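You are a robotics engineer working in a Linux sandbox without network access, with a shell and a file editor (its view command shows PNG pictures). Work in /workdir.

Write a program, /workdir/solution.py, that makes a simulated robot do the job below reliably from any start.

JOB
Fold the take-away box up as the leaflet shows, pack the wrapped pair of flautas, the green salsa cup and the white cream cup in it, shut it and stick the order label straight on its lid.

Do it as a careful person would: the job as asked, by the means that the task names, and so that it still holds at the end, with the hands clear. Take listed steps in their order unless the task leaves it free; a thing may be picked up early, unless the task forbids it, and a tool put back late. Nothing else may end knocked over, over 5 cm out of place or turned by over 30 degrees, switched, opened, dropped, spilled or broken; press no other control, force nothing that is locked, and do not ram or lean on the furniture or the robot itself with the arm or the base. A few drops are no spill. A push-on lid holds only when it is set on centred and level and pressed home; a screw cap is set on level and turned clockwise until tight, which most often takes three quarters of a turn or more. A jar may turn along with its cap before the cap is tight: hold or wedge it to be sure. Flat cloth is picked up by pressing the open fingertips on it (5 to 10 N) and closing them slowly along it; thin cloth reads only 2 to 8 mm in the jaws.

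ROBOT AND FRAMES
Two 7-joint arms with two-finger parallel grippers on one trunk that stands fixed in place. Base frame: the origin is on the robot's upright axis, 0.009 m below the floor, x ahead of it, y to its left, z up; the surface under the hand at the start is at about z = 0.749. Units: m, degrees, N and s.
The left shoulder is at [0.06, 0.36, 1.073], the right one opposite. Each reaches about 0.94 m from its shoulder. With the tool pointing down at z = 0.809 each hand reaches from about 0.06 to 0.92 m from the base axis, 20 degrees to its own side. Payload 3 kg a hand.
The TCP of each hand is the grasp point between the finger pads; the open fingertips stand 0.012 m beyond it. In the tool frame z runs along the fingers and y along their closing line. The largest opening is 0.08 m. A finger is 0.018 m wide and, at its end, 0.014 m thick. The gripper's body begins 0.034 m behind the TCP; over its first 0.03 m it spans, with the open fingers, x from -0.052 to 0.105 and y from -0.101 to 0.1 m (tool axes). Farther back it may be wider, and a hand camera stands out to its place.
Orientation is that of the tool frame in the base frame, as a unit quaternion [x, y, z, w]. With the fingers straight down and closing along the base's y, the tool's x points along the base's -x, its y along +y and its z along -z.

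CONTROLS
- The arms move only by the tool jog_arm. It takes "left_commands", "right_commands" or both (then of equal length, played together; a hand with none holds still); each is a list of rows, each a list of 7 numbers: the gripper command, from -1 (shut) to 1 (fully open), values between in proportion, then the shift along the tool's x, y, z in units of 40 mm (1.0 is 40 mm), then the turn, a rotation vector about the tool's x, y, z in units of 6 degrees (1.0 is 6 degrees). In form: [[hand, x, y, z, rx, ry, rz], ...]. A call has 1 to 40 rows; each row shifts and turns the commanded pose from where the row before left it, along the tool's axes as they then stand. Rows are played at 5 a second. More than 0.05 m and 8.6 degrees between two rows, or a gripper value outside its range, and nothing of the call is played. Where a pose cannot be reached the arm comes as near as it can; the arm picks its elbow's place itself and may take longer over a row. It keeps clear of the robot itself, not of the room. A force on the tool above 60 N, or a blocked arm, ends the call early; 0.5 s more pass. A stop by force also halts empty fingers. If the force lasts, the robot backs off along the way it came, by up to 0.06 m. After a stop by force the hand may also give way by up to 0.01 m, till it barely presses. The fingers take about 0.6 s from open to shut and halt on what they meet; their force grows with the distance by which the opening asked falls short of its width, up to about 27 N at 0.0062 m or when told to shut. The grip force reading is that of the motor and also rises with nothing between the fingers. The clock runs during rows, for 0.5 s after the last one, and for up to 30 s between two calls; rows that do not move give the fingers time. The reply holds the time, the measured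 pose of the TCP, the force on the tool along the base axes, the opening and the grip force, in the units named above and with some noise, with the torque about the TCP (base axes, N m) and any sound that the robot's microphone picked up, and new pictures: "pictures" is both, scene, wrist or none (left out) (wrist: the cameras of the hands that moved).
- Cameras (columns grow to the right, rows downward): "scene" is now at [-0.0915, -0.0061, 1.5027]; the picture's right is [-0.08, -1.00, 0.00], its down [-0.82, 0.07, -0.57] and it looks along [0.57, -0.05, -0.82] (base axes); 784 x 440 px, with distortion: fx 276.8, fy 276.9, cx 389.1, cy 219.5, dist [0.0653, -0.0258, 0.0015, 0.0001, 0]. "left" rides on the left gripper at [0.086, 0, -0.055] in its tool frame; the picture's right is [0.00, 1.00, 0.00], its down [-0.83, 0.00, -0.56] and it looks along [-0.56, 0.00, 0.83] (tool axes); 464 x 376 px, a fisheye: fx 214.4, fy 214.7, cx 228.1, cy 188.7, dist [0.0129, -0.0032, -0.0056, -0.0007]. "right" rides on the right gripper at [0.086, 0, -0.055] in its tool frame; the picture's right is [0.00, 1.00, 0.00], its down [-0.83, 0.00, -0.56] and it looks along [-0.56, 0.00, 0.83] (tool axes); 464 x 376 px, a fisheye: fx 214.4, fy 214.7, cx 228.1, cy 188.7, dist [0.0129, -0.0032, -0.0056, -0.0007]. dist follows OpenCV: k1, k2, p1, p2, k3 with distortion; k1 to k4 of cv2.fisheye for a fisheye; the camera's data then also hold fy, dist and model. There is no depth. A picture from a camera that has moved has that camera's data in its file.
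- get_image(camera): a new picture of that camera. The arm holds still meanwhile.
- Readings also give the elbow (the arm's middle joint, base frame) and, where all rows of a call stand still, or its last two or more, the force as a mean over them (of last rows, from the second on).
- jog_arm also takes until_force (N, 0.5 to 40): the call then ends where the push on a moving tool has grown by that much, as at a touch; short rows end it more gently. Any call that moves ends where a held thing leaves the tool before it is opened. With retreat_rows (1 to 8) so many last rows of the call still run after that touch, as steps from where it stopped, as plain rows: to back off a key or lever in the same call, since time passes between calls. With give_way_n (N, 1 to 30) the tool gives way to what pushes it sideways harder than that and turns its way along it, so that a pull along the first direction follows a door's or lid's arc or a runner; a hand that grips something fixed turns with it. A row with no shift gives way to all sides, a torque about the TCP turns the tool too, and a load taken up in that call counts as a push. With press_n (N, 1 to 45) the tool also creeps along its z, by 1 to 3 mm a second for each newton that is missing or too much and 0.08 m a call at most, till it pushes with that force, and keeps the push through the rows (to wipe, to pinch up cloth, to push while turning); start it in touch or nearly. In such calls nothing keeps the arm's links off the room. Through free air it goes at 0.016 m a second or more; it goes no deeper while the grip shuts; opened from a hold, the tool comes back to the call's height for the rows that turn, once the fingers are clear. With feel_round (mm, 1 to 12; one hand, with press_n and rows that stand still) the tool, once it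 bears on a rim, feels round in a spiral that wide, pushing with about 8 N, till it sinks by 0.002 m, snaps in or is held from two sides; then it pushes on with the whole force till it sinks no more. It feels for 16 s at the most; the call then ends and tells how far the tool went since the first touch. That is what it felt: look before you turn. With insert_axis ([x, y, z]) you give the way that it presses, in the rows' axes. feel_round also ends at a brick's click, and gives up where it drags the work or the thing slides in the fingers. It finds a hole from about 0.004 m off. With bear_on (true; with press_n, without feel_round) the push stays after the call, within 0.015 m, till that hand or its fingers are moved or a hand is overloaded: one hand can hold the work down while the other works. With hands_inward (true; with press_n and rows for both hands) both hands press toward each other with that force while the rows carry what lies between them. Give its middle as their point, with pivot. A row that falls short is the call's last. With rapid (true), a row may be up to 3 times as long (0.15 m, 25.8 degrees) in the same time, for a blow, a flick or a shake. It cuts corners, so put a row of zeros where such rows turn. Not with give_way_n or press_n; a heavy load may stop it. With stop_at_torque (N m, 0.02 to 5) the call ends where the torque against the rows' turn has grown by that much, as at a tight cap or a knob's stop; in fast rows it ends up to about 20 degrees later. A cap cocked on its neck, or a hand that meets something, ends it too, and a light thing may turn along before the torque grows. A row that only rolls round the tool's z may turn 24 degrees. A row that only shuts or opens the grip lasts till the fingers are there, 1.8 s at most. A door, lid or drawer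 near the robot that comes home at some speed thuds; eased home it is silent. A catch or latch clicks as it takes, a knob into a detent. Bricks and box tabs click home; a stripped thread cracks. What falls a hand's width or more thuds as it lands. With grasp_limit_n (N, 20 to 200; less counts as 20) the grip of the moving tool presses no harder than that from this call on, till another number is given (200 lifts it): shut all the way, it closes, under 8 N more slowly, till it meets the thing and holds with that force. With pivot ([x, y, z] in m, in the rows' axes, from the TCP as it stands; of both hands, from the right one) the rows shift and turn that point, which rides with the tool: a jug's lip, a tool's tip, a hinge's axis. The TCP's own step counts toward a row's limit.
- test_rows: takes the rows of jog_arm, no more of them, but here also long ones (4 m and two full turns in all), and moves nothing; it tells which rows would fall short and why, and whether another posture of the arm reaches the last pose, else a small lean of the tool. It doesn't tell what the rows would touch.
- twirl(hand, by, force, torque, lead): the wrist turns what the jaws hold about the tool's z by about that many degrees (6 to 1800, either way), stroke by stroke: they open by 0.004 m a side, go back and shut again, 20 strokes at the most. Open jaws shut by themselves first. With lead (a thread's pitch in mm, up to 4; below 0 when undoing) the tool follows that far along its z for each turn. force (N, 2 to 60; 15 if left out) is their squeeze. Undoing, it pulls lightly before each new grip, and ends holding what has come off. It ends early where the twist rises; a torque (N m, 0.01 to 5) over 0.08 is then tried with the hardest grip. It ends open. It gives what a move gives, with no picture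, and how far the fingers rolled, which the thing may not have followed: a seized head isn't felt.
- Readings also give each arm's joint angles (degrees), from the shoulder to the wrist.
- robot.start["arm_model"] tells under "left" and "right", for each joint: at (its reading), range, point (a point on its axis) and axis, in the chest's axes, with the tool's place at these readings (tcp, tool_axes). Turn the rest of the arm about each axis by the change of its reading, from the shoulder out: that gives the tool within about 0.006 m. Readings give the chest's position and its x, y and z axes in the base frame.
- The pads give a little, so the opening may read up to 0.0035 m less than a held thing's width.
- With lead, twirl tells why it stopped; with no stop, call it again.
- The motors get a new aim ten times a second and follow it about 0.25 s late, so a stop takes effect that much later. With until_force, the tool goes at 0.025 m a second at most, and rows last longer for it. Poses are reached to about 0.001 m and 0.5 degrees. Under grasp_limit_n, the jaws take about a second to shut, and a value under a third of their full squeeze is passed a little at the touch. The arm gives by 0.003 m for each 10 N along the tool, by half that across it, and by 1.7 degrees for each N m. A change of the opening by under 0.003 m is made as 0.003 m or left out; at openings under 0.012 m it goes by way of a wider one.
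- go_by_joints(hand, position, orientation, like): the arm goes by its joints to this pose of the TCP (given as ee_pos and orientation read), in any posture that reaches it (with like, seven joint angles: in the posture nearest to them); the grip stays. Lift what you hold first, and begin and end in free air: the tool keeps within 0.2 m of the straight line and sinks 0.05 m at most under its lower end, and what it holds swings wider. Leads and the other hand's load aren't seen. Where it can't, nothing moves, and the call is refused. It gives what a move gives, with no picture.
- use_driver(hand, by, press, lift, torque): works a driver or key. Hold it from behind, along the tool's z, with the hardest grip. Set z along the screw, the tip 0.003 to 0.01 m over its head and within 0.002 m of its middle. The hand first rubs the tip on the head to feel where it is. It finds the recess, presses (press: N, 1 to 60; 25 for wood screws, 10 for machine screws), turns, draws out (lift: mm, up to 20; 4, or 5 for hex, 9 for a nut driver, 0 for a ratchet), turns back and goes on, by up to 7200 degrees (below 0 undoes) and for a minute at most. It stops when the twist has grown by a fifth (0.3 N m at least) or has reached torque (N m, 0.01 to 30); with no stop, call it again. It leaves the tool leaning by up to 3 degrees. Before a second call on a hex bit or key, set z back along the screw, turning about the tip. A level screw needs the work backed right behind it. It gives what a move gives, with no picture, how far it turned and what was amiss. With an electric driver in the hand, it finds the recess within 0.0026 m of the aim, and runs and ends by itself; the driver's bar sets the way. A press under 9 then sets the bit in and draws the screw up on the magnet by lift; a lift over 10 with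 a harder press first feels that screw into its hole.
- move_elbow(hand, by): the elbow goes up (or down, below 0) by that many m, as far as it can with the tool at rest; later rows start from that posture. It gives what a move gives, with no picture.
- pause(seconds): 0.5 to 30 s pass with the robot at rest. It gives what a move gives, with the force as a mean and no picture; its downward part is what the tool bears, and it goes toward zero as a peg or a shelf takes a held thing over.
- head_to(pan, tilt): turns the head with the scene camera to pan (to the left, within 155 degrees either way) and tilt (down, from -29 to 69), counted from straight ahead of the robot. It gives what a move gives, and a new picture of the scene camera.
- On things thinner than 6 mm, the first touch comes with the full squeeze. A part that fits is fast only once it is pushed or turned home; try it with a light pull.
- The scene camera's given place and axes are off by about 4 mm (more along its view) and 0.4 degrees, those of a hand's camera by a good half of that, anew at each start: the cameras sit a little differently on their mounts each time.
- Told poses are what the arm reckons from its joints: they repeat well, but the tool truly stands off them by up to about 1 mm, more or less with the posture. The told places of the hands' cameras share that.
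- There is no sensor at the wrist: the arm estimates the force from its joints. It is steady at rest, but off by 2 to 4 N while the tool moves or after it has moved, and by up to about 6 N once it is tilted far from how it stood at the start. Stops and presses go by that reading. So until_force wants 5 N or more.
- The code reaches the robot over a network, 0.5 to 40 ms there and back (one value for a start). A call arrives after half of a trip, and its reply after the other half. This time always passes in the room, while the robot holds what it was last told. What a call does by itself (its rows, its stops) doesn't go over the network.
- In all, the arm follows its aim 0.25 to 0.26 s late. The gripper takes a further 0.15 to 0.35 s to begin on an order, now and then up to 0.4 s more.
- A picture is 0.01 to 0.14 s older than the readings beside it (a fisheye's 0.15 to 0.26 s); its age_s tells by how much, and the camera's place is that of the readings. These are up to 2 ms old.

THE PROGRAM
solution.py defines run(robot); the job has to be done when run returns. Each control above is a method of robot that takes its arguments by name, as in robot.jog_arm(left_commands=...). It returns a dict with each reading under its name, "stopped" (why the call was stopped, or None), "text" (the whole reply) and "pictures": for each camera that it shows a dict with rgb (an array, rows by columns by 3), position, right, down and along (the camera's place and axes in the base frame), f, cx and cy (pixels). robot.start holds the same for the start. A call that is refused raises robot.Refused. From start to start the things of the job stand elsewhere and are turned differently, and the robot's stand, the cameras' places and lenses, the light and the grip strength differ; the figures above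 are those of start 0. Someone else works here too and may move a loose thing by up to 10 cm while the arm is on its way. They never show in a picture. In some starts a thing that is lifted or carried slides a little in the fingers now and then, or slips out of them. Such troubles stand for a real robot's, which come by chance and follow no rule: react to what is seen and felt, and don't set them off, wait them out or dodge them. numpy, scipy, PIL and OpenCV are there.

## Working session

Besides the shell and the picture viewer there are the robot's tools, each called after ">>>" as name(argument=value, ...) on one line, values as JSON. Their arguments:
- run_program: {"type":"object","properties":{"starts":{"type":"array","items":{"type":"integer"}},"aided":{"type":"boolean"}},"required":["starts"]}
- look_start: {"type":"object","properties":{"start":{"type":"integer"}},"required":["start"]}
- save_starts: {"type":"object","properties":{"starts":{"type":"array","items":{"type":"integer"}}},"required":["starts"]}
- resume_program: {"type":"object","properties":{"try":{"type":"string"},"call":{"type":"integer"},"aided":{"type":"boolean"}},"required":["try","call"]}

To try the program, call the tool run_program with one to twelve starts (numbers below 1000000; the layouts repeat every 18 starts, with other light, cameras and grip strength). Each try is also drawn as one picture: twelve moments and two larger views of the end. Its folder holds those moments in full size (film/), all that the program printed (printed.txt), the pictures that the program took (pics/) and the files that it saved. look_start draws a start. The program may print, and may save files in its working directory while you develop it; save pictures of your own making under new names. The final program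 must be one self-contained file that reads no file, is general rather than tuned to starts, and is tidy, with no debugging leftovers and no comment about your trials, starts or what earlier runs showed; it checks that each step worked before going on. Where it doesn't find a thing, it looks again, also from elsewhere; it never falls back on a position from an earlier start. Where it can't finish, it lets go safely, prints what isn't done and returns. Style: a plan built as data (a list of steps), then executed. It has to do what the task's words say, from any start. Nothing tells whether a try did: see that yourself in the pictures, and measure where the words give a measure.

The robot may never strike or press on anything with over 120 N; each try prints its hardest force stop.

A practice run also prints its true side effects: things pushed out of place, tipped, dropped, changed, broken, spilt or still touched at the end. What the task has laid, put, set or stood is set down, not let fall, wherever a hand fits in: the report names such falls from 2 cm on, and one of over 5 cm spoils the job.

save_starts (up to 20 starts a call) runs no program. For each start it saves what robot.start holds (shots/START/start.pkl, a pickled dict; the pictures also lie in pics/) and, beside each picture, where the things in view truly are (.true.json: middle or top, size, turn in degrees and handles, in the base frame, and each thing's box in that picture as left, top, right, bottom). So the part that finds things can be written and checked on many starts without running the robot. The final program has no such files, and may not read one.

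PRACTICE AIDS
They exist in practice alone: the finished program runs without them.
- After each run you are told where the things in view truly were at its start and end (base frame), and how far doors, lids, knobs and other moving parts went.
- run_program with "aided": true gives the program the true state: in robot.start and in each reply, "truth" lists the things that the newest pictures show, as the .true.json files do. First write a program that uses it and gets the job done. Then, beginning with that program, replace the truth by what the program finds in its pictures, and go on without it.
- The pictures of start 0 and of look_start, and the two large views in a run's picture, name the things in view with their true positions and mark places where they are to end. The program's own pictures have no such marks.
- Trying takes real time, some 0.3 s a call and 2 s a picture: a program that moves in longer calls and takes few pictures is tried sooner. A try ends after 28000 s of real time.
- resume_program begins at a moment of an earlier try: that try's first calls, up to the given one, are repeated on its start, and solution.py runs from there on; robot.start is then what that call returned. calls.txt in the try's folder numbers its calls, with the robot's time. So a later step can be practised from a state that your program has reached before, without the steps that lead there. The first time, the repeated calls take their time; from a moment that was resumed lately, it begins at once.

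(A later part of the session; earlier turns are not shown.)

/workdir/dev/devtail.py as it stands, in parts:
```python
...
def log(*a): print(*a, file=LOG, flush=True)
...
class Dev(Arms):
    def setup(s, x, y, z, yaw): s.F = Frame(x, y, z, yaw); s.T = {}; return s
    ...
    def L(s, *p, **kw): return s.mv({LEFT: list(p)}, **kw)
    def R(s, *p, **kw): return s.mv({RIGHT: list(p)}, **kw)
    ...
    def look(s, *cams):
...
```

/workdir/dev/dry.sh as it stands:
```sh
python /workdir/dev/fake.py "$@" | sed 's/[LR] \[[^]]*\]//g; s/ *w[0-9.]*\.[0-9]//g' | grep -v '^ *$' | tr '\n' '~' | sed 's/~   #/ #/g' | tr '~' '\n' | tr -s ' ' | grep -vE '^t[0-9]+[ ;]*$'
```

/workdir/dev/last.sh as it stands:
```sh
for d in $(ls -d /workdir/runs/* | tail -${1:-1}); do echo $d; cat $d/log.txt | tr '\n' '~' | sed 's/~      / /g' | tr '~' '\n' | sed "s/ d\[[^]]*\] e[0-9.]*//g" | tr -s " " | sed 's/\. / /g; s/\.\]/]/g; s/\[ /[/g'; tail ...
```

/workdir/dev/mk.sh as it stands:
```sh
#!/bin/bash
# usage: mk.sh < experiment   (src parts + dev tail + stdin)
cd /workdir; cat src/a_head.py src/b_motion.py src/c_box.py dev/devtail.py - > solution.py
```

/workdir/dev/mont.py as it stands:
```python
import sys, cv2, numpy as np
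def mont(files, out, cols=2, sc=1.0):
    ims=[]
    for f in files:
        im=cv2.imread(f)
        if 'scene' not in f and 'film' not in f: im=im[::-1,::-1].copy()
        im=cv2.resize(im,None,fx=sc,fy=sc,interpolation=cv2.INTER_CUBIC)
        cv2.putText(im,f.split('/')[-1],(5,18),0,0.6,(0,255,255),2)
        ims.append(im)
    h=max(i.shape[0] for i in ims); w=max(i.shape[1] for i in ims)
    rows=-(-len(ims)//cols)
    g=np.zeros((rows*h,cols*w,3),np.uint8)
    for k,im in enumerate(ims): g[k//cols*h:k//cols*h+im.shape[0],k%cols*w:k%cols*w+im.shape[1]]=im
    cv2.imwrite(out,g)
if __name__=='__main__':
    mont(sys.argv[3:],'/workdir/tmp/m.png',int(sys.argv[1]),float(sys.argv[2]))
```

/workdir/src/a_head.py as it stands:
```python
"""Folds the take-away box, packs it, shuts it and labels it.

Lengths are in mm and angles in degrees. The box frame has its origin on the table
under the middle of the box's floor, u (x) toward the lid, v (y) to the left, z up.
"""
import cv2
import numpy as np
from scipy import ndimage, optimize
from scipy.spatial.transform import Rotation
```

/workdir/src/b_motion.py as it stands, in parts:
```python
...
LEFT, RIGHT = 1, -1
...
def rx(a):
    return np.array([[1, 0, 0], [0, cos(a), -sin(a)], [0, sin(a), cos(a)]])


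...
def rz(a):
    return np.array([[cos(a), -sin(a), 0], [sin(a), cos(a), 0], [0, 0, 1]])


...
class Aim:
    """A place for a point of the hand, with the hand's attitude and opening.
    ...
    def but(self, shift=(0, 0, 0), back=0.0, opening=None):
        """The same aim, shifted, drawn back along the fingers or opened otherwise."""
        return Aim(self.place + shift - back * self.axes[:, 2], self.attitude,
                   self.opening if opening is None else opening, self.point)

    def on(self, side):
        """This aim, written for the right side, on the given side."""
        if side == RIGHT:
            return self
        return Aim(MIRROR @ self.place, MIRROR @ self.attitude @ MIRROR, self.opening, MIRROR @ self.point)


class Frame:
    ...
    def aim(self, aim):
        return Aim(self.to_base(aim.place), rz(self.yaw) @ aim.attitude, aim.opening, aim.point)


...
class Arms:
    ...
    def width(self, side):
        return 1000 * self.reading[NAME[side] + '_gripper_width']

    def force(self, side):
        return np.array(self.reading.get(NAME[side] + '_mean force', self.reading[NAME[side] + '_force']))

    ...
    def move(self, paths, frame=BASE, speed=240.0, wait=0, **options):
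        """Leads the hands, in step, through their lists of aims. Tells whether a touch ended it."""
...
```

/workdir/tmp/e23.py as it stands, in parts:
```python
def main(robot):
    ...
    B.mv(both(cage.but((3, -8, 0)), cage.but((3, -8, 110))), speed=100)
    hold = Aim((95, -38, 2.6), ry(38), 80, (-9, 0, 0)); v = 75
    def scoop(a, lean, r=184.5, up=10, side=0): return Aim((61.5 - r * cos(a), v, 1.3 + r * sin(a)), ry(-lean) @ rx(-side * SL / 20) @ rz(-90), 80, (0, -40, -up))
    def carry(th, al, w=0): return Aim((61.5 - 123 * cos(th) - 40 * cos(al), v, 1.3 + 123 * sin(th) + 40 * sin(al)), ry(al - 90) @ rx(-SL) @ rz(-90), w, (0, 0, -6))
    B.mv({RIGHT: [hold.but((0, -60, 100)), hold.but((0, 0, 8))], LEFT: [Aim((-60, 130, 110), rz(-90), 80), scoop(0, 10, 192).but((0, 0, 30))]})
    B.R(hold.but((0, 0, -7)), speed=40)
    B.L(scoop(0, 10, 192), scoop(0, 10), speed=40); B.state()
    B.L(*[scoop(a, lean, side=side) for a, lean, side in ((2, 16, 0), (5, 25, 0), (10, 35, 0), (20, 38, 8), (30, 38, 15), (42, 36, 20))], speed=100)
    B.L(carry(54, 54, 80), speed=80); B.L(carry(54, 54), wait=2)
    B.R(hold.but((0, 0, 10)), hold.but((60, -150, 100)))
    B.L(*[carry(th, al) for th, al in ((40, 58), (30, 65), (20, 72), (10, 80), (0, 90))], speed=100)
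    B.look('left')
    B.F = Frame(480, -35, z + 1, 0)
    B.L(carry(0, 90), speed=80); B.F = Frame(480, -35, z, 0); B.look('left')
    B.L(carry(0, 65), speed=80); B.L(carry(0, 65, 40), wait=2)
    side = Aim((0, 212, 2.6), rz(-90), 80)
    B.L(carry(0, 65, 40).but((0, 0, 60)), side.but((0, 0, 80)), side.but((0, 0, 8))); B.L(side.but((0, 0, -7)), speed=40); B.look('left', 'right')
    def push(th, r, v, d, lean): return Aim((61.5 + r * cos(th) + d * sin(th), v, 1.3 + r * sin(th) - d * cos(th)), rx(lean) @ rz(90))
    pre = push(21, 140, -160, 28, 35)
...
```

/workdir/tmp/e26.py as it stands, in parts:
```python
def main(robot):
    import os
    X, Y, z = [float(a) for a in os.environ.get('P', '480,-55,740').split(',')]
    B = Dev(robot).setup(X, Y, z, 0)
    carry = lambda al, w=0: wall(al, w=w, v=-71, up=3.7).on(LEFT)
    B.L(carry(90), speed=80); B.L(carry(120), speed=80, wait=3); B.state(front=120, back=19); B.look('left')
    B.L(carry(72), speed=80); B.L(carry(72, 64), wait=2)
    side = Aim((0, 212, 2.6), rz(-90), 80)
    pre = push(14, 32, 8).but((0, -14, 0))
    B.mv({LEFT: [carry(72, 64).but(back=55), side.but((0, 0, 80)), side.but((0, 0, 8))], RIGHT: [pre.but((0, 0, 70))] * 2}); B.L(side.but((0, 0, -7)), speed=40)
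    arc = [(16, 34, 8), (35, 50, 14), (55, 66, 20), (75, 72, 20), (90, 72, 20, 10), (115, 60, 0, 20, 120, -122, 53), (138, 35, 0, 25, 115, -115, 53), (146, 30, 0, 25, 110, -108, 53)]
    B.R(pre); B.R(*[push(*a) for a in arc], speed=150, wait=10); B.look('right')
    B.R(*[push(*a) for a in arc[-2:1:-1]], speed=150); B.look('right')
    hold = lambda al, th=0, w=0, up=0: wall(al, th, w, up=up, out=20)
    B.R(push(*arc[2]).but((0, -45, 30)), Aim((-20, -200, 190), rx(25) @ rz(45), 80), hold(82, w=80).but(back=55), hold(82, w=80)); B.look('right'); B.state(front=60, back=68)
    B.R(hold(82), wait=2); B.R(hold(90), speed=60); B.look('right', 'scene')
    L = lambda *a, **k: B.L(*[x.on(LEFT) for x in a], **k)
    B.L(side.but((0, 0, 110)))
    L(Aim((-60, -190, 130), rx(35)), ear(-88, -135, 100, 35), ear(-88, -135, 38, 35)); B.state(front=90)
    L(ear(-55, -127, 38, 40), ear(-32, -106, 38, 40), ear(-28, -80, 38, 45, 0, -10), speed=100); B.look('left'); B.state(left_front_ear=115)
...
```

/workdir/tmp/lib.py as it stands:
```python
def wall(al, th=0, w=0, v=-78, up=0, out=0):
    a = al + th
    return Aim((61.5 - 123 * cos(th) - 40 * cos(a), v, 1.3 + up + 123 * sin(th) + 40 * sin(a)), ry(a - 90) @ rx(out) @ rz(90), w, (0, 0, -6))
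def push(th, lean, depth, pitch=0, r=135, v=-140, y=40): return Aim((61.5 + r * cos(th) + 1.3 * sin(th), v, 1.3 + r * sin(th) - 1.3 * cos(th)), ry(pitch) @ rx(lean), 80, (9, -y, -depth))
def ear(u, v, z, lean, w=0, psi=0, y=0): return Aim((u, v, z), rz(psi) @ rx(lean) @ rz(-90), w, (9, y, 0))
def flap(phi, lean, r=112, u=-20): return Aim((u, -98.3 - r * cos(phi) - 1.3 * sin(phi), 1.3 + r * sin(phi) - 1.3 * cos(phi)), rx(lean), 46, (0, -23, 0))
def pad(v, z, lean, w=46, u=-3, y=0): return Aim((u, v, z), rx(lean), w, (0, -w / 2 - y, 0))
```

View /workdir/tmp/m.png

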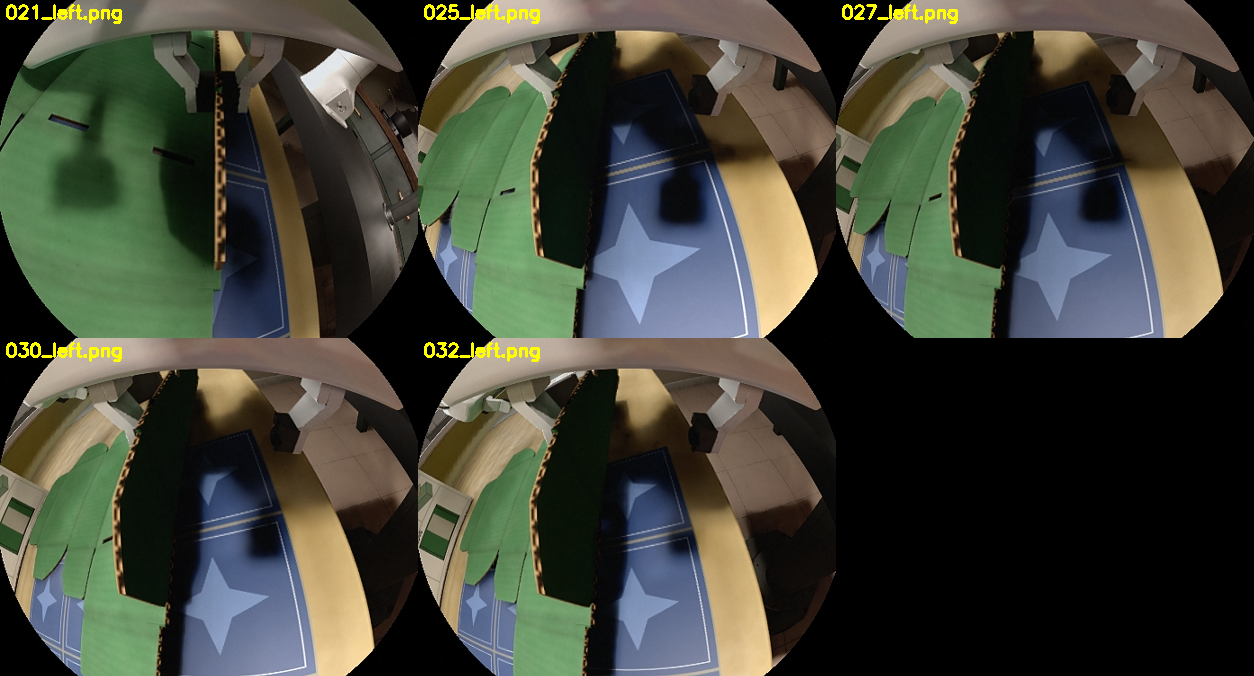

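```bash
cd /workdir; sed -n 28,33p runs/025_start14/calls.txt | tr '\n' ';'; (cat tmp/lib.py; cat <<'E'
def main(robot):
    B = Dev(robot).setup(480, -47, 740, -1)
    hold = lambda al, w=0, v=-50: wall(al, 0, w, v=v, out=0)
    B.R(push(55, 66, 20).but((0, -45, 30)), Aim((-20, -200, 190), rx(25) @ rz(45), 80), hold(75, 80).but(back=65), hold(70, 80).but((-8, 0, 0)))
    B.R(hold(75, 20), wait=2); B.R(hold(90, 20), speed=60)
    for w in (5, 4, 3.5, 3, 2.5, 2, 1, 0):
        B.R(hold(90, w), wait=3); log('   grasp', w, B.reading['right_grasp_force'], B.reading['right_gripper_width'])
        B.R(hold(90, w).but((0, 0, 6)), speed=30); B.look('right')
        B.R(hold(90, 14).but((0, 0, 6)), wait=2); B.look('right'); B.move({RIGHT: [hold(90, 14)]}, B.F, speed=30)
E
) | dev/mk.sh
```

```text
28 37.6 s get_image;29 38.5 s jog_arm;30 38.5 s get_image;31 39.7 s jog_arm;32 39.7 s get_image;33 41.0 s jog_arm;
```

```bash
cd /workdir && sed -n 34,38p runs/025_start14/calls.txt | tr '\n' ';'
```

```text
34 41.0 s get_image;35 43.6 s jog_arm;36 43.6 s get_image;37 43.6 s get_image;38 46.9 s jog_arm;
```

>>> resume_program(try="025_start14", call=35, aided=true)

```text
start 14: the program ran to its end; ended at 62 s after 16 calls; force stops 1, the hardest at 60 N; side effects: order box front is still touched; order box left inner is still touched; picture: runs/028_start14/film.png
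truly, at the start (base frame, m): take-away box middle [0.506, -0.002, 0.741], turned -96.0 degrees; wrapped pair of flautas middle [0.502, 0.328, 0.76], turned -78.0 degrees; take-away box inside top [0.509, -0.003, 0.743], turned -96.0 degrees; green salsa cup middle [0.4, 0.346, 0.76], turned -78.0 degrees; white cream cup middle [0.415, 0.272, 0.76], turned -78.0 degrees; order label middle [0.583, -0.401, 0.815], turned -75.0 degrees; take-away box right wall top middle [0.487, -0.166, 0.741], turned to 0.0 degrees (shut 90.0, open 0.0); take-away box right outer wall middle [0.491, -0.131, 0.741], turned to 0.0 degrees (shut 90.0, open 0.0); take-away box right inner wall middle [0.483, -0.2, 0.741], turned to 0.0 degrees (shut 90.0, open 0.0); take-away box left inner wall middle [0.528, 0.196, 0.741], turned to 0.0 degrees (shut 90.0, open 0.0); pink prep board middle [0.447, 0.317, 0.743], turned -78.0 degrees; take-away box right back ear middle [0.583, -0.134, 0.741], turned to 0.0 degrees (shut 90.0, open 0.0); take-away box left wall top middle [0.524, 0.162, 0.741], turned to 0.0 degrees (shut 90.0, open 0.0); take-away box left outer wall middle [0.52, 0.127, 0.741], turned to 0.0 degrees (shut 90.0, open 0.0); take-away box right front ear middle [0.401, -0.113, 0.741], turned to -0.0 degrees (shut 90.0, open 0.0); take-away box left front ear middle [0.428, 0.13, 0.741], turned to -0.0 degrees (shut 90.0, open 0.0)
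truly, at the end (base frame, m): take-away box middle [0.485, -0.048, 0.742], turned -91.0 degrees; wrapped pair of flautas middle [0.502, 0.328, 0.76], turned -78.0 degrees; take-away box inside top [0.489, -0.048, 0.743], turned -91.0 degrees; green salsa cup middle [0.4, 0.346, 0.76], turned -78.0 degrees; white cream cup middle [0.415, 0.272, 0.76], turned -78.0 degrees; order label middle [0.583, -0.401, 0.815], turned -75.0 degrees; take-away box left inner wall middle [0.489, 0.151, 0.741], turned to 0.3 degrees (shut 90.0, open 0.0); take-away box front wall middle [0.42, -0.047, 0.773], turned to 83.3 degrees (shut 90.0, open 0.0); take-away box left wall top middle [0.488, 0.117, 0.741], turned to 0.2 degrees (shut 90.0, open 0.0); take-away box right front ear middle [0.418, -0.169, 0.772], turned to 0.0 degrees (shut 90.0, open 0.0); take-away box left outer wall middle [0.487, 0.082, 0.742], turned to -0.5 degrees (shut 90.0, open 0.0); take-away box left front ear middle [0.422, 0.075, 0.772], turned to 0.0 degrees (shut 90.0, open 0.0); take-away box right outer wall middle [0.482, -0.178, 0.742], turned to 0.2 degrees (shut 90.0, open 0.0); take-away box left back ear middle [0.565, 0.073, 0.767], turned to -1.3 degrees (shut 90.0, open 0.0); take-away box right wall top middle [0.482, -0.213, 0.742], turned to -0.0 degrees (shut 90.0, open 0.0); take-away box back wall middle [0.563, -0.05, 0.769], turned to 59.1 degrees (shut 90.0, open 0.0)
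truly, parts that move: take-away box right wall top turns from 90 (shut) to 0 (open) degrees: 0 at the start, 0 to 0 on the way, -0 at the end; take-away box right outer wall turns from 90 (shut) to 0 (open) degrees: 0 at the start, 0 to 0.3 on the way, 0.2 at the end; take-away box right inner wall turns from 90 (shut) to 0 (open) degrees: 0 at the start, 0 to 0 on the way, -0 at the end; take-away box left inner wall turns from 90 (shut) to 0 (open) degrees: 0 at the start, 0 to 2.9 on the way, 0.3 at the end; take-away box right back ear turns from 90 (shut) to 0 (open) degrees: 0 at the start, -0.5 to 0 on the way, -0.5 at the end; take-away box left wall top turns from 90 (shut) to 0 (open) degrees: 0 at the start, -0.1 to 1.9 on the way, 0.2 at the end; take-away box left outer wall turns from 90 (shut) to 0 (open) degrees: 0 at the start, -4.4 to 3.6 on the way, -0.5 at the end; take-away box right front ear turns from 90 (shut) to 0 (open) degrees: -0 at the start, -0 to -0 on the way, 0 at the end
```

```bash
cd /workdir && bash dev/last.sh | sed 's/R \[[^]]*\]//'
```

```text
/workdir/runs/028_start14
t48  w80.1 F[-2.2 -0.9 1.1] 
t50  w20.2 F[0.1 0.1 -0.9] 
t51  w20.2 F[-3.9 -0.3 -0.7] 
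t53  w5.5 F[-3.3 -0.2 -0.2] 
 grasp 5 5.1 0.0055
t54  w5.5 F[-3 2.8 -1.5] box [5 0.1 6 ] y1 t1 BW=60 FW=82 LIW=2 LOW=-3
t55  w14.7 F[-3.9 1.8 -0.5] box [6 0.1 7 ] y1 t1 BW=60 FW=76 LIW=2 LOW=-2
t57  w5.1 F[-1.4 -0.5 0.3] 
 grasp 4 7.8 0.0051
t58  w4.8 F[-0.1 2.9 -1.6] box [4 0.1 7 ] y1 t0 BW=60 FW=83 LIW=3 LOW=-4 LWT=2
t60  w14.1 F[-1.5 1.7 -1.3] box [5 0.1 7 ] y1 t1 BW=60 FW=77 LIW=2 LOW=-2 LWT=2
t62  w4.6 F[-1.2 0.2 0.1] stopped in row 1 (right hand): the held thing left the tool; the commanded pose is now the measured one
TROUBLE stopped in row 1 (right hand): the held thing left the tool; the commanded pose is now the measured one
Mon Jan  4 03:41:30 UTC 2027
```

```bash
cd /workdir && (cat tmp/lib.py; cat <<'E'
def main(robot):
    B = Dev(robot).setup(484, -48, 740, -1); B.aim[RIGHT].opening = 5
    hold = lambda al, w=0, v=-50: wall(al, 0, w, v=v, out=0, up=1)
    B.L(Aim((0, 212, 90), rz(-90), 80))
    def R(*a, **k):
        for i in range(2):
            try: return B.move({RIGHT: list(a)}, B.F, **k)
            except Trouble as e: log('stop', str(e)[:70])
    g = lambda: '(%.1f N %.1f)' % (B.reading['right_grasp_force'], B.width(RIGHT))
    for w, lim in ((3, 200), (2.4, 200), (1.8, 200), (1, 200), (0, 20), (0, 200)):
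        R(hold(90, 12), wait=1, grasp_limit_n=lim)
        R(hold(90, w), wait=3); a = g()
        R(hold(90, w).but((0, 0, 5)), hold(90, w).but((0, 30, 5)), speed=80); log('ask', w, lim, a, g()); B.look('right')
        R(hold(90, w).but((0, 0, 5)), hold(65, w).but((0, 0, 3)), speed=80); a = g()
        R(hold(65, 30).but((0, 0, 3)), wait=2); log('rel', a); B.look('right'); R(hold(65, 10), wait=2)
E
) | dev/mk.sh; tail -1 runs/028_start14/calls.txt
```

```text
51 61.9 s jog_arm
```

>>> resume_program(try="028_start14", call=39, aided=true)

```text
start 14: the program ran to its end; ended at 117 s after 50 calls; force stops 0; side effects: order box front is still touched; picture: runs/029_start14/film.png
truly, at the start (base frame, m): take-away box middle [0.506, -0.002, 0.741], turned -96.0 degrees; wrapped pair of flautas middle [0.502, 0.328, 0.76], turned -78.0 degrees; take-away box inside top [0.509, -0.003, 0.743], turned -96.0 degrees; green salsa cup middle [0.4, 0.346, 0.76], turned -78.0 degrees; white cream cup middle [0.415, 0.272, 0.76], turned -78.0 degrees; order label middle [0.583, -0.401, 0.815], turned -75.0 degrees; take-away box right wall top middle [0.487, -0.166, 0.741], turned to 0.0 degrees (shut 90.0, open 0.0); take-away box right outer wall middle [0.491, -0.131, 0.741], turned to 0.0 degrees (shut 90.0, open 0.0); take-away box right inner wall middle [0.483, -0.2, 0.741], turned to 0.0 degrees (shut 90.0, open 0.0); take-away box left inner wall middle [0.528, 0.196, 0.741], turned to 0.0 degrees (shut 90.0, open 0.0); pink prep board middle [0.447, 0.317, 0.743], turned -78.0 degrees; take-away box right back ear middle [0.583, -0.134, 0.741], turned to 0.0 degrees (shut 90.0, open 0.0); take-away box left wall top middle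 [0.524, 0.162, 0.741], turned to 0.0 degrees (shut 90.0, open 0.0); take-away box left outer wall middle [0.52, 0.127, 0.741], turned to 0.0 degrees (shut 90.0, open 0.0); take-away box right front ear middle [0.401, -0.113, 0.741], turned to -0.0 degrees (shut 90.0, open 0.0); take-away box left front ear middle [0.428, 0.13, 0.741], turned to -0.0 degrees (shut 90.0, open 0.0)
truly, at the end (base frame, m): take-away box middle [0.493, -0.054, 0.742], turned -90.0 degrees; wrapped pair of flautas middle [0.502, 0.328, 0.76], turned -78.0 degrees; take-away box inside top [0.497, -0.054, 0.744], turned -90.0 degrees; green salsa cup middle [0.4, 0.346, 0.76], turned -78.0 degrees; white cream cup middle [0.415, 0.272, 0.76], turned -78.0 degrees; order label middle [0.583, -0.401, 0.815], turned -75.0 degrees; take-away box front wall middle [0.412, -0.054, 0.768], turned to 51.2 degrees (shut 90.0, open 0.0); take-away box right front ear middle [0.412, -0.176, 0.768], turned to 0.0 degrees (shut 90.0, open 0.0); take-away box left inner wall middle [0.494, 0.145, 0.742], turned to 0.1 degrees (shut 90.0, open 0.0); take-away box left wall top middle [0.494, 0.111, 0.742], turned to -0.1 degrees (shut 90.0, open 0.0); take-away box left outer wall middle [0.494, 0.076, 0.742], turned to 0.0 degrees (shut 90.0, open 0.0); take-away box right outer wall middle [0.492, -0.184, 0.742], turned to 0.1 degrees (shut 90.0, open 0.0); take-away box left front ear middle [0.414, 0.069, 0.768], turned to 0.0 degrees (shut 90.0, open 0.0); take-away box left back ear middle [0.575, 0.068, 0.764], turned to -1.3 degrees (shut 90.0, open 0.0); take-away box right wall top middle [0.492, -0.219, 0.743], turned to -0.0 degrees (shut 90.0, open 0.0); take-away box back wall middle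 [0.575, -0.055, 0.766], turned to 51.6 degrees (shut 90.0, open 0.0)
truly, parts that move: take-away box right wall top turns from 90 (shut) to 0 (open) degrees: 0 at the start, 0 to 0 on the way, -0 at the end; take-away box right outer wall turns from 90 (shut) to 0 (open) degrees: 0 at the start, 0 to 0.3 on the way, 0.1 at the end; take-away box right inner wall turns from 90 (shut) to 0 (open) degrees: 0 at the start, 0 to 0 on the way, -0 at the end; take-away box left inner wall turns from 90 (shut) to 0 (open) degrees: 0 at the start, 0 to 0.2 on the way, 0.1 at the end; take-away box right back ear turns from 90 (shut) to 0 (open) degrees: 0 at the start, -0.5 to 0 on the way, -0.5 at the end; take-away box left wall top turns from 90 (shut) to 0 (open) degrees: 0 at the start, -0.1 to 0.2 on the way, -0.1 at the end; take-away box left outer wall turns from 90 (shut) to 0 (open) degrees: 0 at the start, 0 to 0.2 on the way, 0 at the end; take-away box right front ear turns from 90 (shut) to 0 (open) degrees: -0 at the start, -0 to -0 on the way, 0 at the end
```

```bash
cd /workdir && bash dev/last.sh | sed 's/R \[[^]]*\]//'
```

```text
/workdir/runs/029_start14
t54 L [0 212 90] w80.1 F[-0.4 -0.9 -0.1] 
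ask 3 200 (9.2 N 3.7) (8.9 N 3.5) box [3.5 28.1 4 ] y0 t3 BW=56 FW=84
stop stopped in row 5 (right hand): the held thing left the tool; the comma
rel (5.0 N 3.1) box [1.1 -3 3 ] y0 t2 BW=56 FW=48
ask 2.4 200 (54.9 N 2.9) (55.1 N 2.9) box [0.5 27 3 ] y0 t2 BW=54 FW=87
rel (55.5 N 2.6) box [2.1 -3 2 ] y0 t0 BW=54 FW=51
ask 1.8 200 (12.7 N 3.1) (12.4 N 3.1) box [1.6 25 3 ] y0 t1 BW=53 FW=88
rel (11.9 N 3.1) box [3.1 -4.9 1 ] y0 t0 BW=53 FW=51
ask 1 200 (14.0 N 3.1) (13.7 N 3.1) box [0.6 25 3 ] y0 t1 BW=53 FW=88
rel (12.9 N 2.9) box [2.1 -6 1 ] y0 t0 BW=53 FW=51
ask 0 20 (18.9 N 2.9) (18.6 N 2.9) box [0.6 24 3 ] y0 t2 BW=52 FW=88
rel (18.5 N 2.9) box [2.1 -6 1 ] y0 t0 BW=52 FW=52
ask 0 200 (11.0 N 3.1) (10.6 N 3.1) box [0.6 23 4 ] y0 t3 BW=51 FW=86
rel (11.0 N 3.1) box [1.1 -7 1 ] y0 t0 BW=51 FW=52
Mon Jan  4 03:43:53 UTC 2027
```

```bash
cd /workdir; python - <<'E'
a=open('tmp/e23.py').read().split("    B.look('left')\n")[0].replace('def main(robot)','def first(robot)')
a=a.replace("B.L(carry(54, 54, 80), speed=80)","B.L(carry(54, 54, 80), speed=80, grasp_limit_n=25)").replace("B.L(*[carry(th, al) for","B.L(*[carry(th, al).but((0, 0, 4 - th / 10)) for").replace("hold.but((60, -150, 100)))","hold.but((60, -150, 100)), grasp_limit_n=25)")+"    B.look('left'); return B\n"
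b=open('tmp/e26.py').read().replace("B = Dev(robot).setup(X, Y, z, 0)","B = first(robot).setup(X, Y, z, 0)").replace("(146, 30, 0, 25, 110, -108, 53)]","(150, 18, 0, 24, 110, -108, 53), (157, 5, 0, 22, 105, -100, 53)]").replace("speed=150, wait=10)","speed=150, wait=5)")
open('tmp/first.py','w').write(a); open('tmp/e26.py','w').write(b)
E
cat tmp/lib.py tmp/first.py tmp/e26.py | dev/mk.sh; bash dev/dry.sh 14 | sed 's/#.*//' | grep -c ':'
```

```text
16
```

>>> run_program(starts=[14], aided=true)

```text
start 14: the program ran to its end; ended at 40 s after 20 calls; force stops 1, the hardest at 161 N; side effects: order box front is still touched; picture: runs/030_start14/film.png
truly, at the start (base frame, m): take-away box middle [0.506, -0.002, 0.741], turned -96.0 degrees; wrapped pair of flautas middle [0.502, 0.328, 0.76], turned -78.0 degrees; take-away box inside top [0.509, -0.003, 0.743], turned -96.0 degrees; green salsa cup middle [0.4, 0.346, 0.76], turned -78.0 degrees; white cream cup middle [0.415, 0.272, 0.76], turned -78.0 degrees; order label middle [0.583, -0.401, 0.815], turned -75.0 degrees; take-away box right wall top middle [0.487, -0.166, 0.741], turned to 0.0 degrees (shut 90.0, open 0.0); take-away box right outer wall middle [0.491, -0.131, 0.741], turned to 0.0 degrees (shut 90.0, open 0.0); take-away box right inner wall middle [0.483, -0.2, 0.741], turned to 0.0 degrees (shut 90.0, open 0.0); take-away box left inner wall middle [0.528, 0.196, 0.741], turned to 0.0 degrees (shut 90.0, open 0.0); pink prep board middle [0.447, 0.317, 0.743], turned -78.0 degrees; take-away box right back ear middle [0.583, -0.134, 0.741], turned to 0.0 degrees (shut 90.0, open 0.0); take-away box left wall top middle [0.524, 0.162, 0.741],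 turned to 0.0 degrees (shut 90.0, open 0.0); take-away box left outer wall middle [0.52, 0.127, 0.741], turned to 0.0 degrees (shut 90.0, open 0.0); take-away box right front ear middle [0.401, -0.113, 0.741], turned to -0.0 degrees (shut 90.0, open 0.0); take-away box left front ear middle [0.428, 0.13, 0.741], turned to -0.0 degrees (shut 90.0, open 0.0)
truly, at the end (base frame, m): take-away box middle [0.531, 0.083, 0.741], turned -90.0 degrees; wrapped pair of flautas middle [0.492, 0.372, 0.76], turned -74.0 degrees; take-away box inside top [0.535, 0.083, 0.743], turned -90.0 degrees; green salsa cup middle [0.398, 0.349, 0.76], turned -78.0 degrees; white cream cup middle [0.414, 0.274, 0.76], turned -78.0 degrees; order label middle [0.583, -0.401, 0.815], turned -75.0 degrees; take-away box left front ear middle [0.486, 0.204, 0.767], turned to -9.3 degrees (shut 90.0, open 0.0); take-away box left outer wall middle [0.531, 0.212, 0.745], turned to 7.0 degrees (shut 90.0, open 0.0); take-away box front wall middle [0.49, 0.082, 0.765], turned to 131.2 degrees (shut 90.0, open 0.0); take-away box left wall top middle [0.53, 0.247, 0.75], turned to 14.3 degrees (shut 90.0, open 0.0); take-away box left inner wall middle [0.53, 0.278, 0.764], turned to 2.3 degrees (shut 90.0, open 0.0); take-away box left back ear middle [0.621, 0.205, 0.748], turned to 0.3 degrees (shut 90.0, open 0.0); take-away box back wall middle [0.623, 0.083, 0.748], turned to 13.0 degrees (shut 90.0, open 0.0); pink prep board middle [0.445, 0.32, 0.743], turned -78.0 degrees; take-away box right lid wing middle [0.714, -0.027, 0.768], turned to 0.1 degrees (shut 90.0, open 0.0); take-away box right back ear middle [0.622, -0.039, 0.748], turned to 0.4 degrees (shut 90.0, open 0.0)
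truly, parts that move: take-away box right wall top turns from 90 (shut) to 0 (open) degrees: 0 at the start, 0 to 0.1 on the way, 0.1 at the end; take-away box right outer wall turns from 90 (shut) to 0 (open) degrees: 0 at the start, 0 to 0.7 on the way, 0.3 at the end; take-away box right inner wall turns from 90 (shut) to 0 (open) degrees: 0 at the start, 0 to 0 on the way, 0 at the end; take-away box left inner wall turns from 90 (shut) to 0 (open) degrees: 0 at the start, 0 to 2.3 on the way, 2.3 at the end; take-away box right back ear turns from 90 (shut) to 0 (open) degrees: 0 at the start, 0 to 0.4 on the way, 0.4 at the end; take-away box left wall top turns from 90 (shut) to 0 (open) degrees: 0 at the start, 0 to 30.7 on the way, 14.3 at the end; take-away box left outer wall turns from 90 (shut) to 0 (open) degrees: 0 at the start, 0 to 7 on the way, 7 at the end; take-away box right front ear turns from 90 (shut) to 0 (open) degrees: -0 at the start, -0 to -0 on the way, -0 at the end
```

```bash
cd /workdir && bash dev/last.sh | tail -n +9
```

```text
t19 L [-34.3 75 133.2] w79.9 F[-1.8 1.4 2.4] 
t25 L [-34.3 75 133.2] w2.4 F[-2.4 2 2.9] 
t26 R [155 -188 102.6] w80.1 F[-0.6 -0.1 -0.2] 
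t28 L [-61.5 75 45.3] w2.4 F[0.3 -0.2 1.5] box [0.3 4 2 ] y0 t1 BW=20 FW=89
t30 L [-61.5 71 45 ] w2.4 F[-0.1 -0.3 2.1] 
t32 L [-41.5 71 39.6] w2.6 F[1.8 -0.7 -1.1] box [-1 0 2] y0 t1 BW=20 FW=119
t34 L [-73.9 71 43 ] w2.4 F[0.1 0.7 1.3] 
t35 L [-73.9 71 43 ] w64.2 F[0.2 0.9 1.1] 
t38 L [0 212 10.6] w80.1 F[10.8 -0.5 42.6] ; R [192.8 -154 102.7] w80.1 F[-1.5 -0.4 1.4] 
t40 L [0 212 -4.4] w80.1 F[0 -0.7 3.8] stopped in row 2 (left hand): the force on the tool passed its limit at 161 N (the readings are from after the stop); the commanded pose is now the measured one
TROUBLE stopped in row 2 (left hand): the force on the tool passed its limit at 161 N (the readings are from after the stop); the commanded pose is now the measured one
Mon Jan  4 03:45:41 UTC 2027
```

```bash
cd /workdir && (cat tmp/lib.py; cat <<'E'
def main(robot):
    B = Dev(robot).setup(480, -55, 740, 0); B.aim[LEFT].opening = 64
    carry = lambda al, w=0: wall(al, w=w, v=-71, up=3.7).on(LEFT)
    B.L(carry(72, 64).but(back=55))
    cam = lambda u, v, z: Aim((u, v, z), rx(60) @ rz(45), 80, (86, 0, -67))
    B.R(cam(-20, -200, 130), cam(-60, -100, 95)); B.look('right')
E
) | dev/mk.sh; J=1 bash dev/dry.sh 14; tail -2 runs/027_start14/calls.txt
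```

```text
t3 [28, 13, 15, 144, -59, 18, 8]
t6 arms:32(block/fA) [12, 18, 8, 138, 94, 52, -107]
23 34.0 s jog_arm
24 34.0 s get_image
```

>>> resume_program(try="026_start14", call=17, aided=true)

```text
start 14: the program ran to its end; ended at 36 s after 3 calls; force stops 0; side effects: order box front is still touched; order box right front ear is still touched; picture: runs/031_start14/film.png
truly, at the start (base frame, m): take-away box middle [0.506, -0.002, 0.741], turned -96.0 degrees; wrapped pair of flautas middle [0.502, 0.328, 0.76], turned -78.0 degrees; take-away box inside top [0.509, -0.003, 0.743], turned -96.0 degrees; green salsa cup middle [0.4, 0.346, 0.76], turned -78.0 degrees; white cream cup middle [0.415, 0.272, 0.76], turned -78.0 degrees; order label middle [0.583, -0.401, 0.815], turned -75.0 degrees; take-away box right wall top middle [0.487, -0.166, 0.741], turned to 0.0 degrees (shut 90.0, open 0.0); take-away box right outer wall middle [0.491, -0.131, 0.741], turned to 0.0 degrees (shut 90.0, open 0.0); take-away box right inner wall middle [0.483, -0.2, 0.741], turned to 0.0 degrees (shut 90.0, open 0.0); take-away box left inner wall middle [0.528, 0.196, 0.741], turned to 0.0 degrees (shut 90.0, open 0.0); pink prep board middle [0.447, 0.317, 0.743], turned -78.0 degrees; take-away box right back ear middle [0.583, -0.134, 0.741], turned to 0.0 degrees (shut 90.0, open 0.0); take-away box left wall top middle [0.524, 0.162, 0.741], turned to 0.0 degrees (shut 90.0, open 0.0); take-away box left outer wall middle [0.52, 0.127, 0.741], turned to 0.0 degrees (shut 90.0, open 0.0); take-away box right front ear middle [0.401, -0.113, 0.741], turned to -0.0 degrees (shut 90.0, open 0.0); take-away box left front ear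 middle [0.428, 0.13, 0.741], turned to -0.0 degrees (shut 90.0, open 0.0)
truly, at the end (base frame, m): take-away box middle [0.469, -0.059, 0.775], turned -95.0 degrees; wrapped pair of flautas middle [0.502, 0.328, 0.76], turned -78.0 degrees; take-away box inside top [0.474, -0.059, 0.774], turned -95.0 degrees; green salsa cup middle [0.4, 0.346, 0.76], turned -78.0 degrees; white cream cup middle [0.415, 0.272, 0.76], turned -78.0 degrees; order label middle [0.583, -0.401, 0.815], turned -75.0 degrees; take-away box left front ear middle [0.421, 0.068, 0.833], turned to 0.0 degrees (shut 90.0, open 0.0); take-away box front wall middle [0.41, -0.054, 0.832], turned to 57.8 degrees (shut 90.0, open 0.0); take-away box left outer wall middle [0.482, 0.071, 0.778], turned to 0.4 degrees (shut 90.0, open 0.0); take-away box right front ear middle [0.393, -0.175, 0.827], turned to -11.0 degrees (shut 90.0, open 0.0); take-away box back wall middle [0.556, -0.066, 0.748], turned to 22.8 degrees (shut 90.0, open 0.0); take-away box right outer wall middle [0.457, -0.188, 0.772], turned to -0.0 degrees (shut 90.0, open 0.0); take-away box left wall top middle [0.485, 0.105, 0.779], turned to 0.0 degrees (shut 90.0, open 0.0); take-away box left inner wall middle [0.488, 0.139, 0.78], turned to 0.0 degrees (shut 90.0, open 0.0); take-away box right back ear middle [0.543, -0.188, 0.745], turned to 0.0 degrees (shut 90.0, open 0.0); take-away box right wall top middle [0.454, -0.223, 0.771], turned to -0.0 degrees (shut 90.0, open 0.0)
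truly, parts that move: take-away box right wall top turns from 90 (shut) to 0 (open) degrees: 0 at the start, 0 to 0 on the way, -0 at the end; take-away box right outer wall turns from 90 (shut) to 0 (open) degrees: 0 at the start, 0 to 0.2 on the way, -0 at the end; take-away box right inner wall turns from 90 (shut) to 0 (open) degrees: 0 at the start, 0 to 0 on the way, -0 at the end; take-away box left inner wall turns from 90 (shut) to 0 (open) degrees: 0 at the start, 0 to 0 on the way, 0 at the end; take-away box right back ear turns from 90 (shut) to 0 (open) degrees: 0 at the start, 0 to 0 on the way, 0 at the end; take-away box left wall top turns from 90 (shut) to 0 (open) degrees: 0 at the start, 0 to 0 on the way, 0 at the end; take-away box left outer wall turns from 90 (shut) to 0 (open) degrees: 0 at the start, 0 to 0.6 on the way, 0.4 at the end; take-away box right front ear turns from 90 (shut) to 0 (open) degrees: -0 at the start, -11 to -0 on the way, -11 at the end
```

```bash
cd /workdir && bash dev/last.sh; python dev/mont.py 1 2.4 runs/031*/pics/*right.png
```

```text
/workdir/runs/031_start14
t33 L [-90.9 71 95.4] w63.8 F[0 1.1 1.4] 
t36 R [-60 -100 95] w80.1 F[-0.5 -2.4 1.6] box [-11 -4 35] y-5 t25 BW=23 FW=58 RFE=-11
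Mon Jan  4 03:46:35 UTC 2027
```

View /workdir/tmp/m.png

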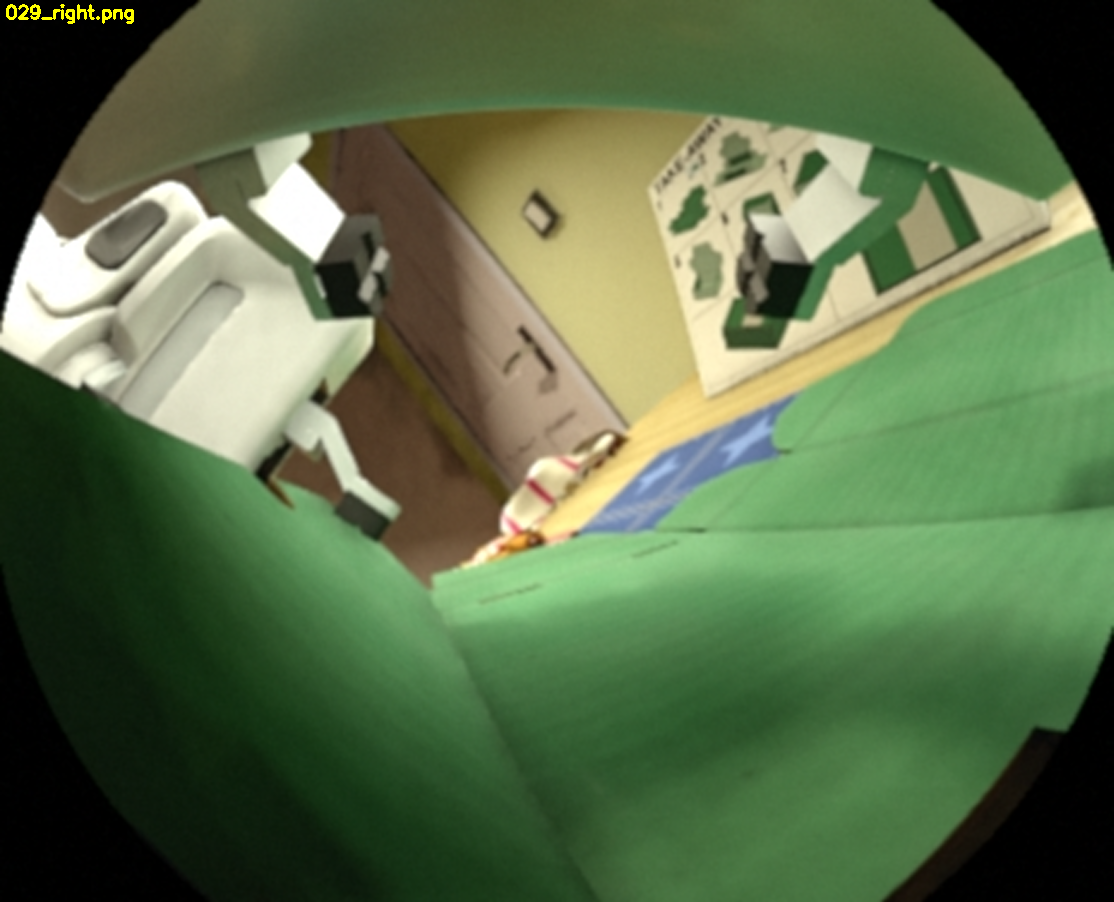

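```bash
cd /workdir && (cat tmp/lib.py; cat <<'E'
def main(robot):
    B = Dev(robot).setup(479, -56, 740, 0)
    carry = lambda al, w=0, v=72, up=3.7: wall(al, w=w, v=-v, up=up).on(LEFT)
    def L(*a, **k):
        for i in range(2):
            try: return B.move({LEFT: list(a)}, B.F, **k)
            except Trouble as e: log('stop', str(e)[:90])
    g = lambda: '(%.0f N w%.1f F%s)' % (B.reading['left_grasp_force'], B.width(LEFT), B.force(LEFT))
    side = Aim((0, -135, 2.6), rz(90), 80)
    B.R(side.but((0, 0, 100)), side.but((0, 0, 10))); B.R(side.but((0, 0, -6)), speed=30)
    L(carry(72), speed=80); log(g())
    for w in (10, 20, 40):
        L(carry(72, w), wait=2); log('open', w, g()); B.look('left')
    for back, v, a0, a1, a2 in ((0, 72, 72, 120, 72), (14, 72, 72, 120, 72), (0, 50, 72, 120, 72), (0, 72, 72, 90, 90)):
        c = lambda al, w=0: carry(al, w, v, 0).but(back=back)
        L(c(a0, 40), speed=40); L(c(a0), wait=3); s = g()
        L(c(a1).but((0, 0, 1)), speed=60); s += g(); L(c(a2), speed=60); s += g()
        L(c(a2, 30), wait=2); log(back, v, a0, a1, a2, s, g()); B.look('left')
E
) | dev/mk.sh; bash dev/dry.sh 14 | grep ':'
```

```text
(no output)
```

>>> resume_program(try="026_start14", call=15, aided=true)

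```text
start 14: the program ran to its end; ended at 32 s after 1 calls; force stops 2, the hardest at 87 N; side effects: order box front is still touched; order box right front ear is still touched; picture: runs/032_start14/film.png
truly, at the start (base frame, m): take-away box middle [0.506, -0.002, 0.741], turned -96.0 degrees; wrapped pair of flautas middle [0.502, 0.328, 0.76], turned -78.0 degrees; take-away box inside top [0.509, -0.003, 0.743], turned -96.0 degrees; green salsa cup middle [0.4, 0.346, 0.76], turned -78.0 degrees; white cream cup middle [0.415, 0.272, 0.76], turned -78.0 degrees; order label middle [0.583, -0.401, 0.815], turned -75.0 degrees; take-away box right wall top middle [0.487, -0.166, 0.741], turned to 0.0 degrees (shut 90.0, open 0.0); take-away box right outer wall middle [0.491, -0.131, 0.741], turned to 0.0 degrees (shut 90.0, open 0.0); take-away box right inner wall middle [0.483, -0.2, 0.741], turned to 0.0 degrees (shut 90.0, open 0.0); take-away box left inner wall middle [0.528, 0.196, 0.741], turned to 0.0 degrees (shut 90.0, open 0.0); pink prep board middle [0.447, 0.317, 0.743], turned -78.0 degrees; take-away box right back ear middle [0.583, -0.134, 0.741], turned to 0.0 degrees (shut 90.0, open 0.0); take-away box left wall top middle [0.524, 0.162, 0.741], turned to 0.0 degrees (shut 90.0, open 0.0); take-away box left outer wall middle [0.52, 0.127, 0.741], turned to 0.0 degrees (shut 90.0, open 0.0); take-away box right front ear middle [0.401, -0.113, 0.741], turned to -0.0 degrees (shut 90.0, open 0.0); take-away box left front ear middle [0.428, 0.13, 0.741], turned to -0.0 degrees (shut 90.0, open 0.0)
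truly, at the end (base frame, m): take-away box middle [0.48, -0.055, 0.742], turned -89.0 degrees; wrapped pair of flautas middle [0.502, 0.328, 0.76], turned -78.0 degrees; take-away box inside top [0.484, -0.055, 0.743], turned -89.0 degrees; green salsa cup middle [0.4, 0.346, 0.76], turned -78.0 degrees; white cream cup middle [0.415, 0.272, 0.76], turned -78.0 degrees; order label middle [0.583, -0.401, 0.815], turned -75.0 degrees; take-away box right outer wall middle [0.483, -0.185, 0.742], turned to 0.0 degrees (shut 90.0, open 0.0); take-away box right front ear middle [0.437, -0.178, 0.768], turned to 1.7 degrees (shut 90.0, open 0.0); take-away box right wall top middle [0.483, -0.22, 0.742], turned to 0.9 degrees (shut 90.0, open 0.0); take-away box left front ear middle [0.432, 0.067, 0.768], turned to 0.0 degrees (shut 90.0, open 0.0); take-away box front wall middle [0.435, -0.056, 0.769], turned to 119.7 degrees (shut 90.0, open 0.0); take-away box right inner wall middle [0.484, -0.254, 0.742], turned to 0.2 degrees (shut 90.0, open 0.0); take-away box left outer wall middle [0.478, 0.075, 0.742], turned to 0.1 degrees (shut 90.0, open 0.0); take-away box right back ear middle [0.573, -0.176, 0.75], turned to 0.0 degrees (shut 90.0, open 0.0); take-away box left wall top middle [0.477, 0.11, 0.742], turned to 0.0 degrees (shut 90.0, open 0.0); take-away box left inner wall middle [0.477, 0.144, 0.742], turned to 0.0 degrees (shut 90.0, open 0.0)
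truly, parts that move: take-away box right wall top turns from 90 (shut) to 0 (open) degrees: 0 at the start, 0 to 0.9 on the way, 0.9 at the end; take-away box right outer wall turns from 90 (shut) to 0 (open) degrees: 0 at the start, 0 to 0.3 on the way, 0 at the end; take-away box right inner wall turns from 90 (shut) to 0 (open) degrees: 0 at the start, 0 to 0.2 on the way, 0.2 at the end; take-away box left inner wall turns from 90 (shut) to 0 (open) degrees: 0 at the start, 0 to 0 on the way, 0 at the end; take-away box right back ear turns from 90 (shut) to 0 (open) degrees: 0 at the start, 0 to 0 on the way, 0 at the end; take-away box left wall top turns from 90 (shut) to 0 (open) degrees: 0 at the start, 0 to 0 on the way, 0 at the end; take-away box left outer wall turns from 90 (shut) to 0 (open) degrees: 0 at the start, 0 to 0.4 on the way, 0.1 at the end; take-away box right front ear turns from 90 (shut) to 0 (open) degrees: -0 at the start, -0 to 1.7 on the way, 1.7 at the end
```

```bash
cd /workdir && bash dev/last.sh
```

```text
/workdir/runs/032_start14
t32 R [0 -135 12.6] w80.1 F[-2.4 3 1.1] stopped in row 14 (right hand): the force on the tool passed its limit at 87 N (the readings are from after the stop); the commanded pose is now the measured one
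TROUBLE stopped in row 14 (right hand): the force on the tool passed its limit at 87 N (the readings are from after the stop); the commanded pose is now the measured one
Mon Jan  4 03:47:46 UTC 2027
```

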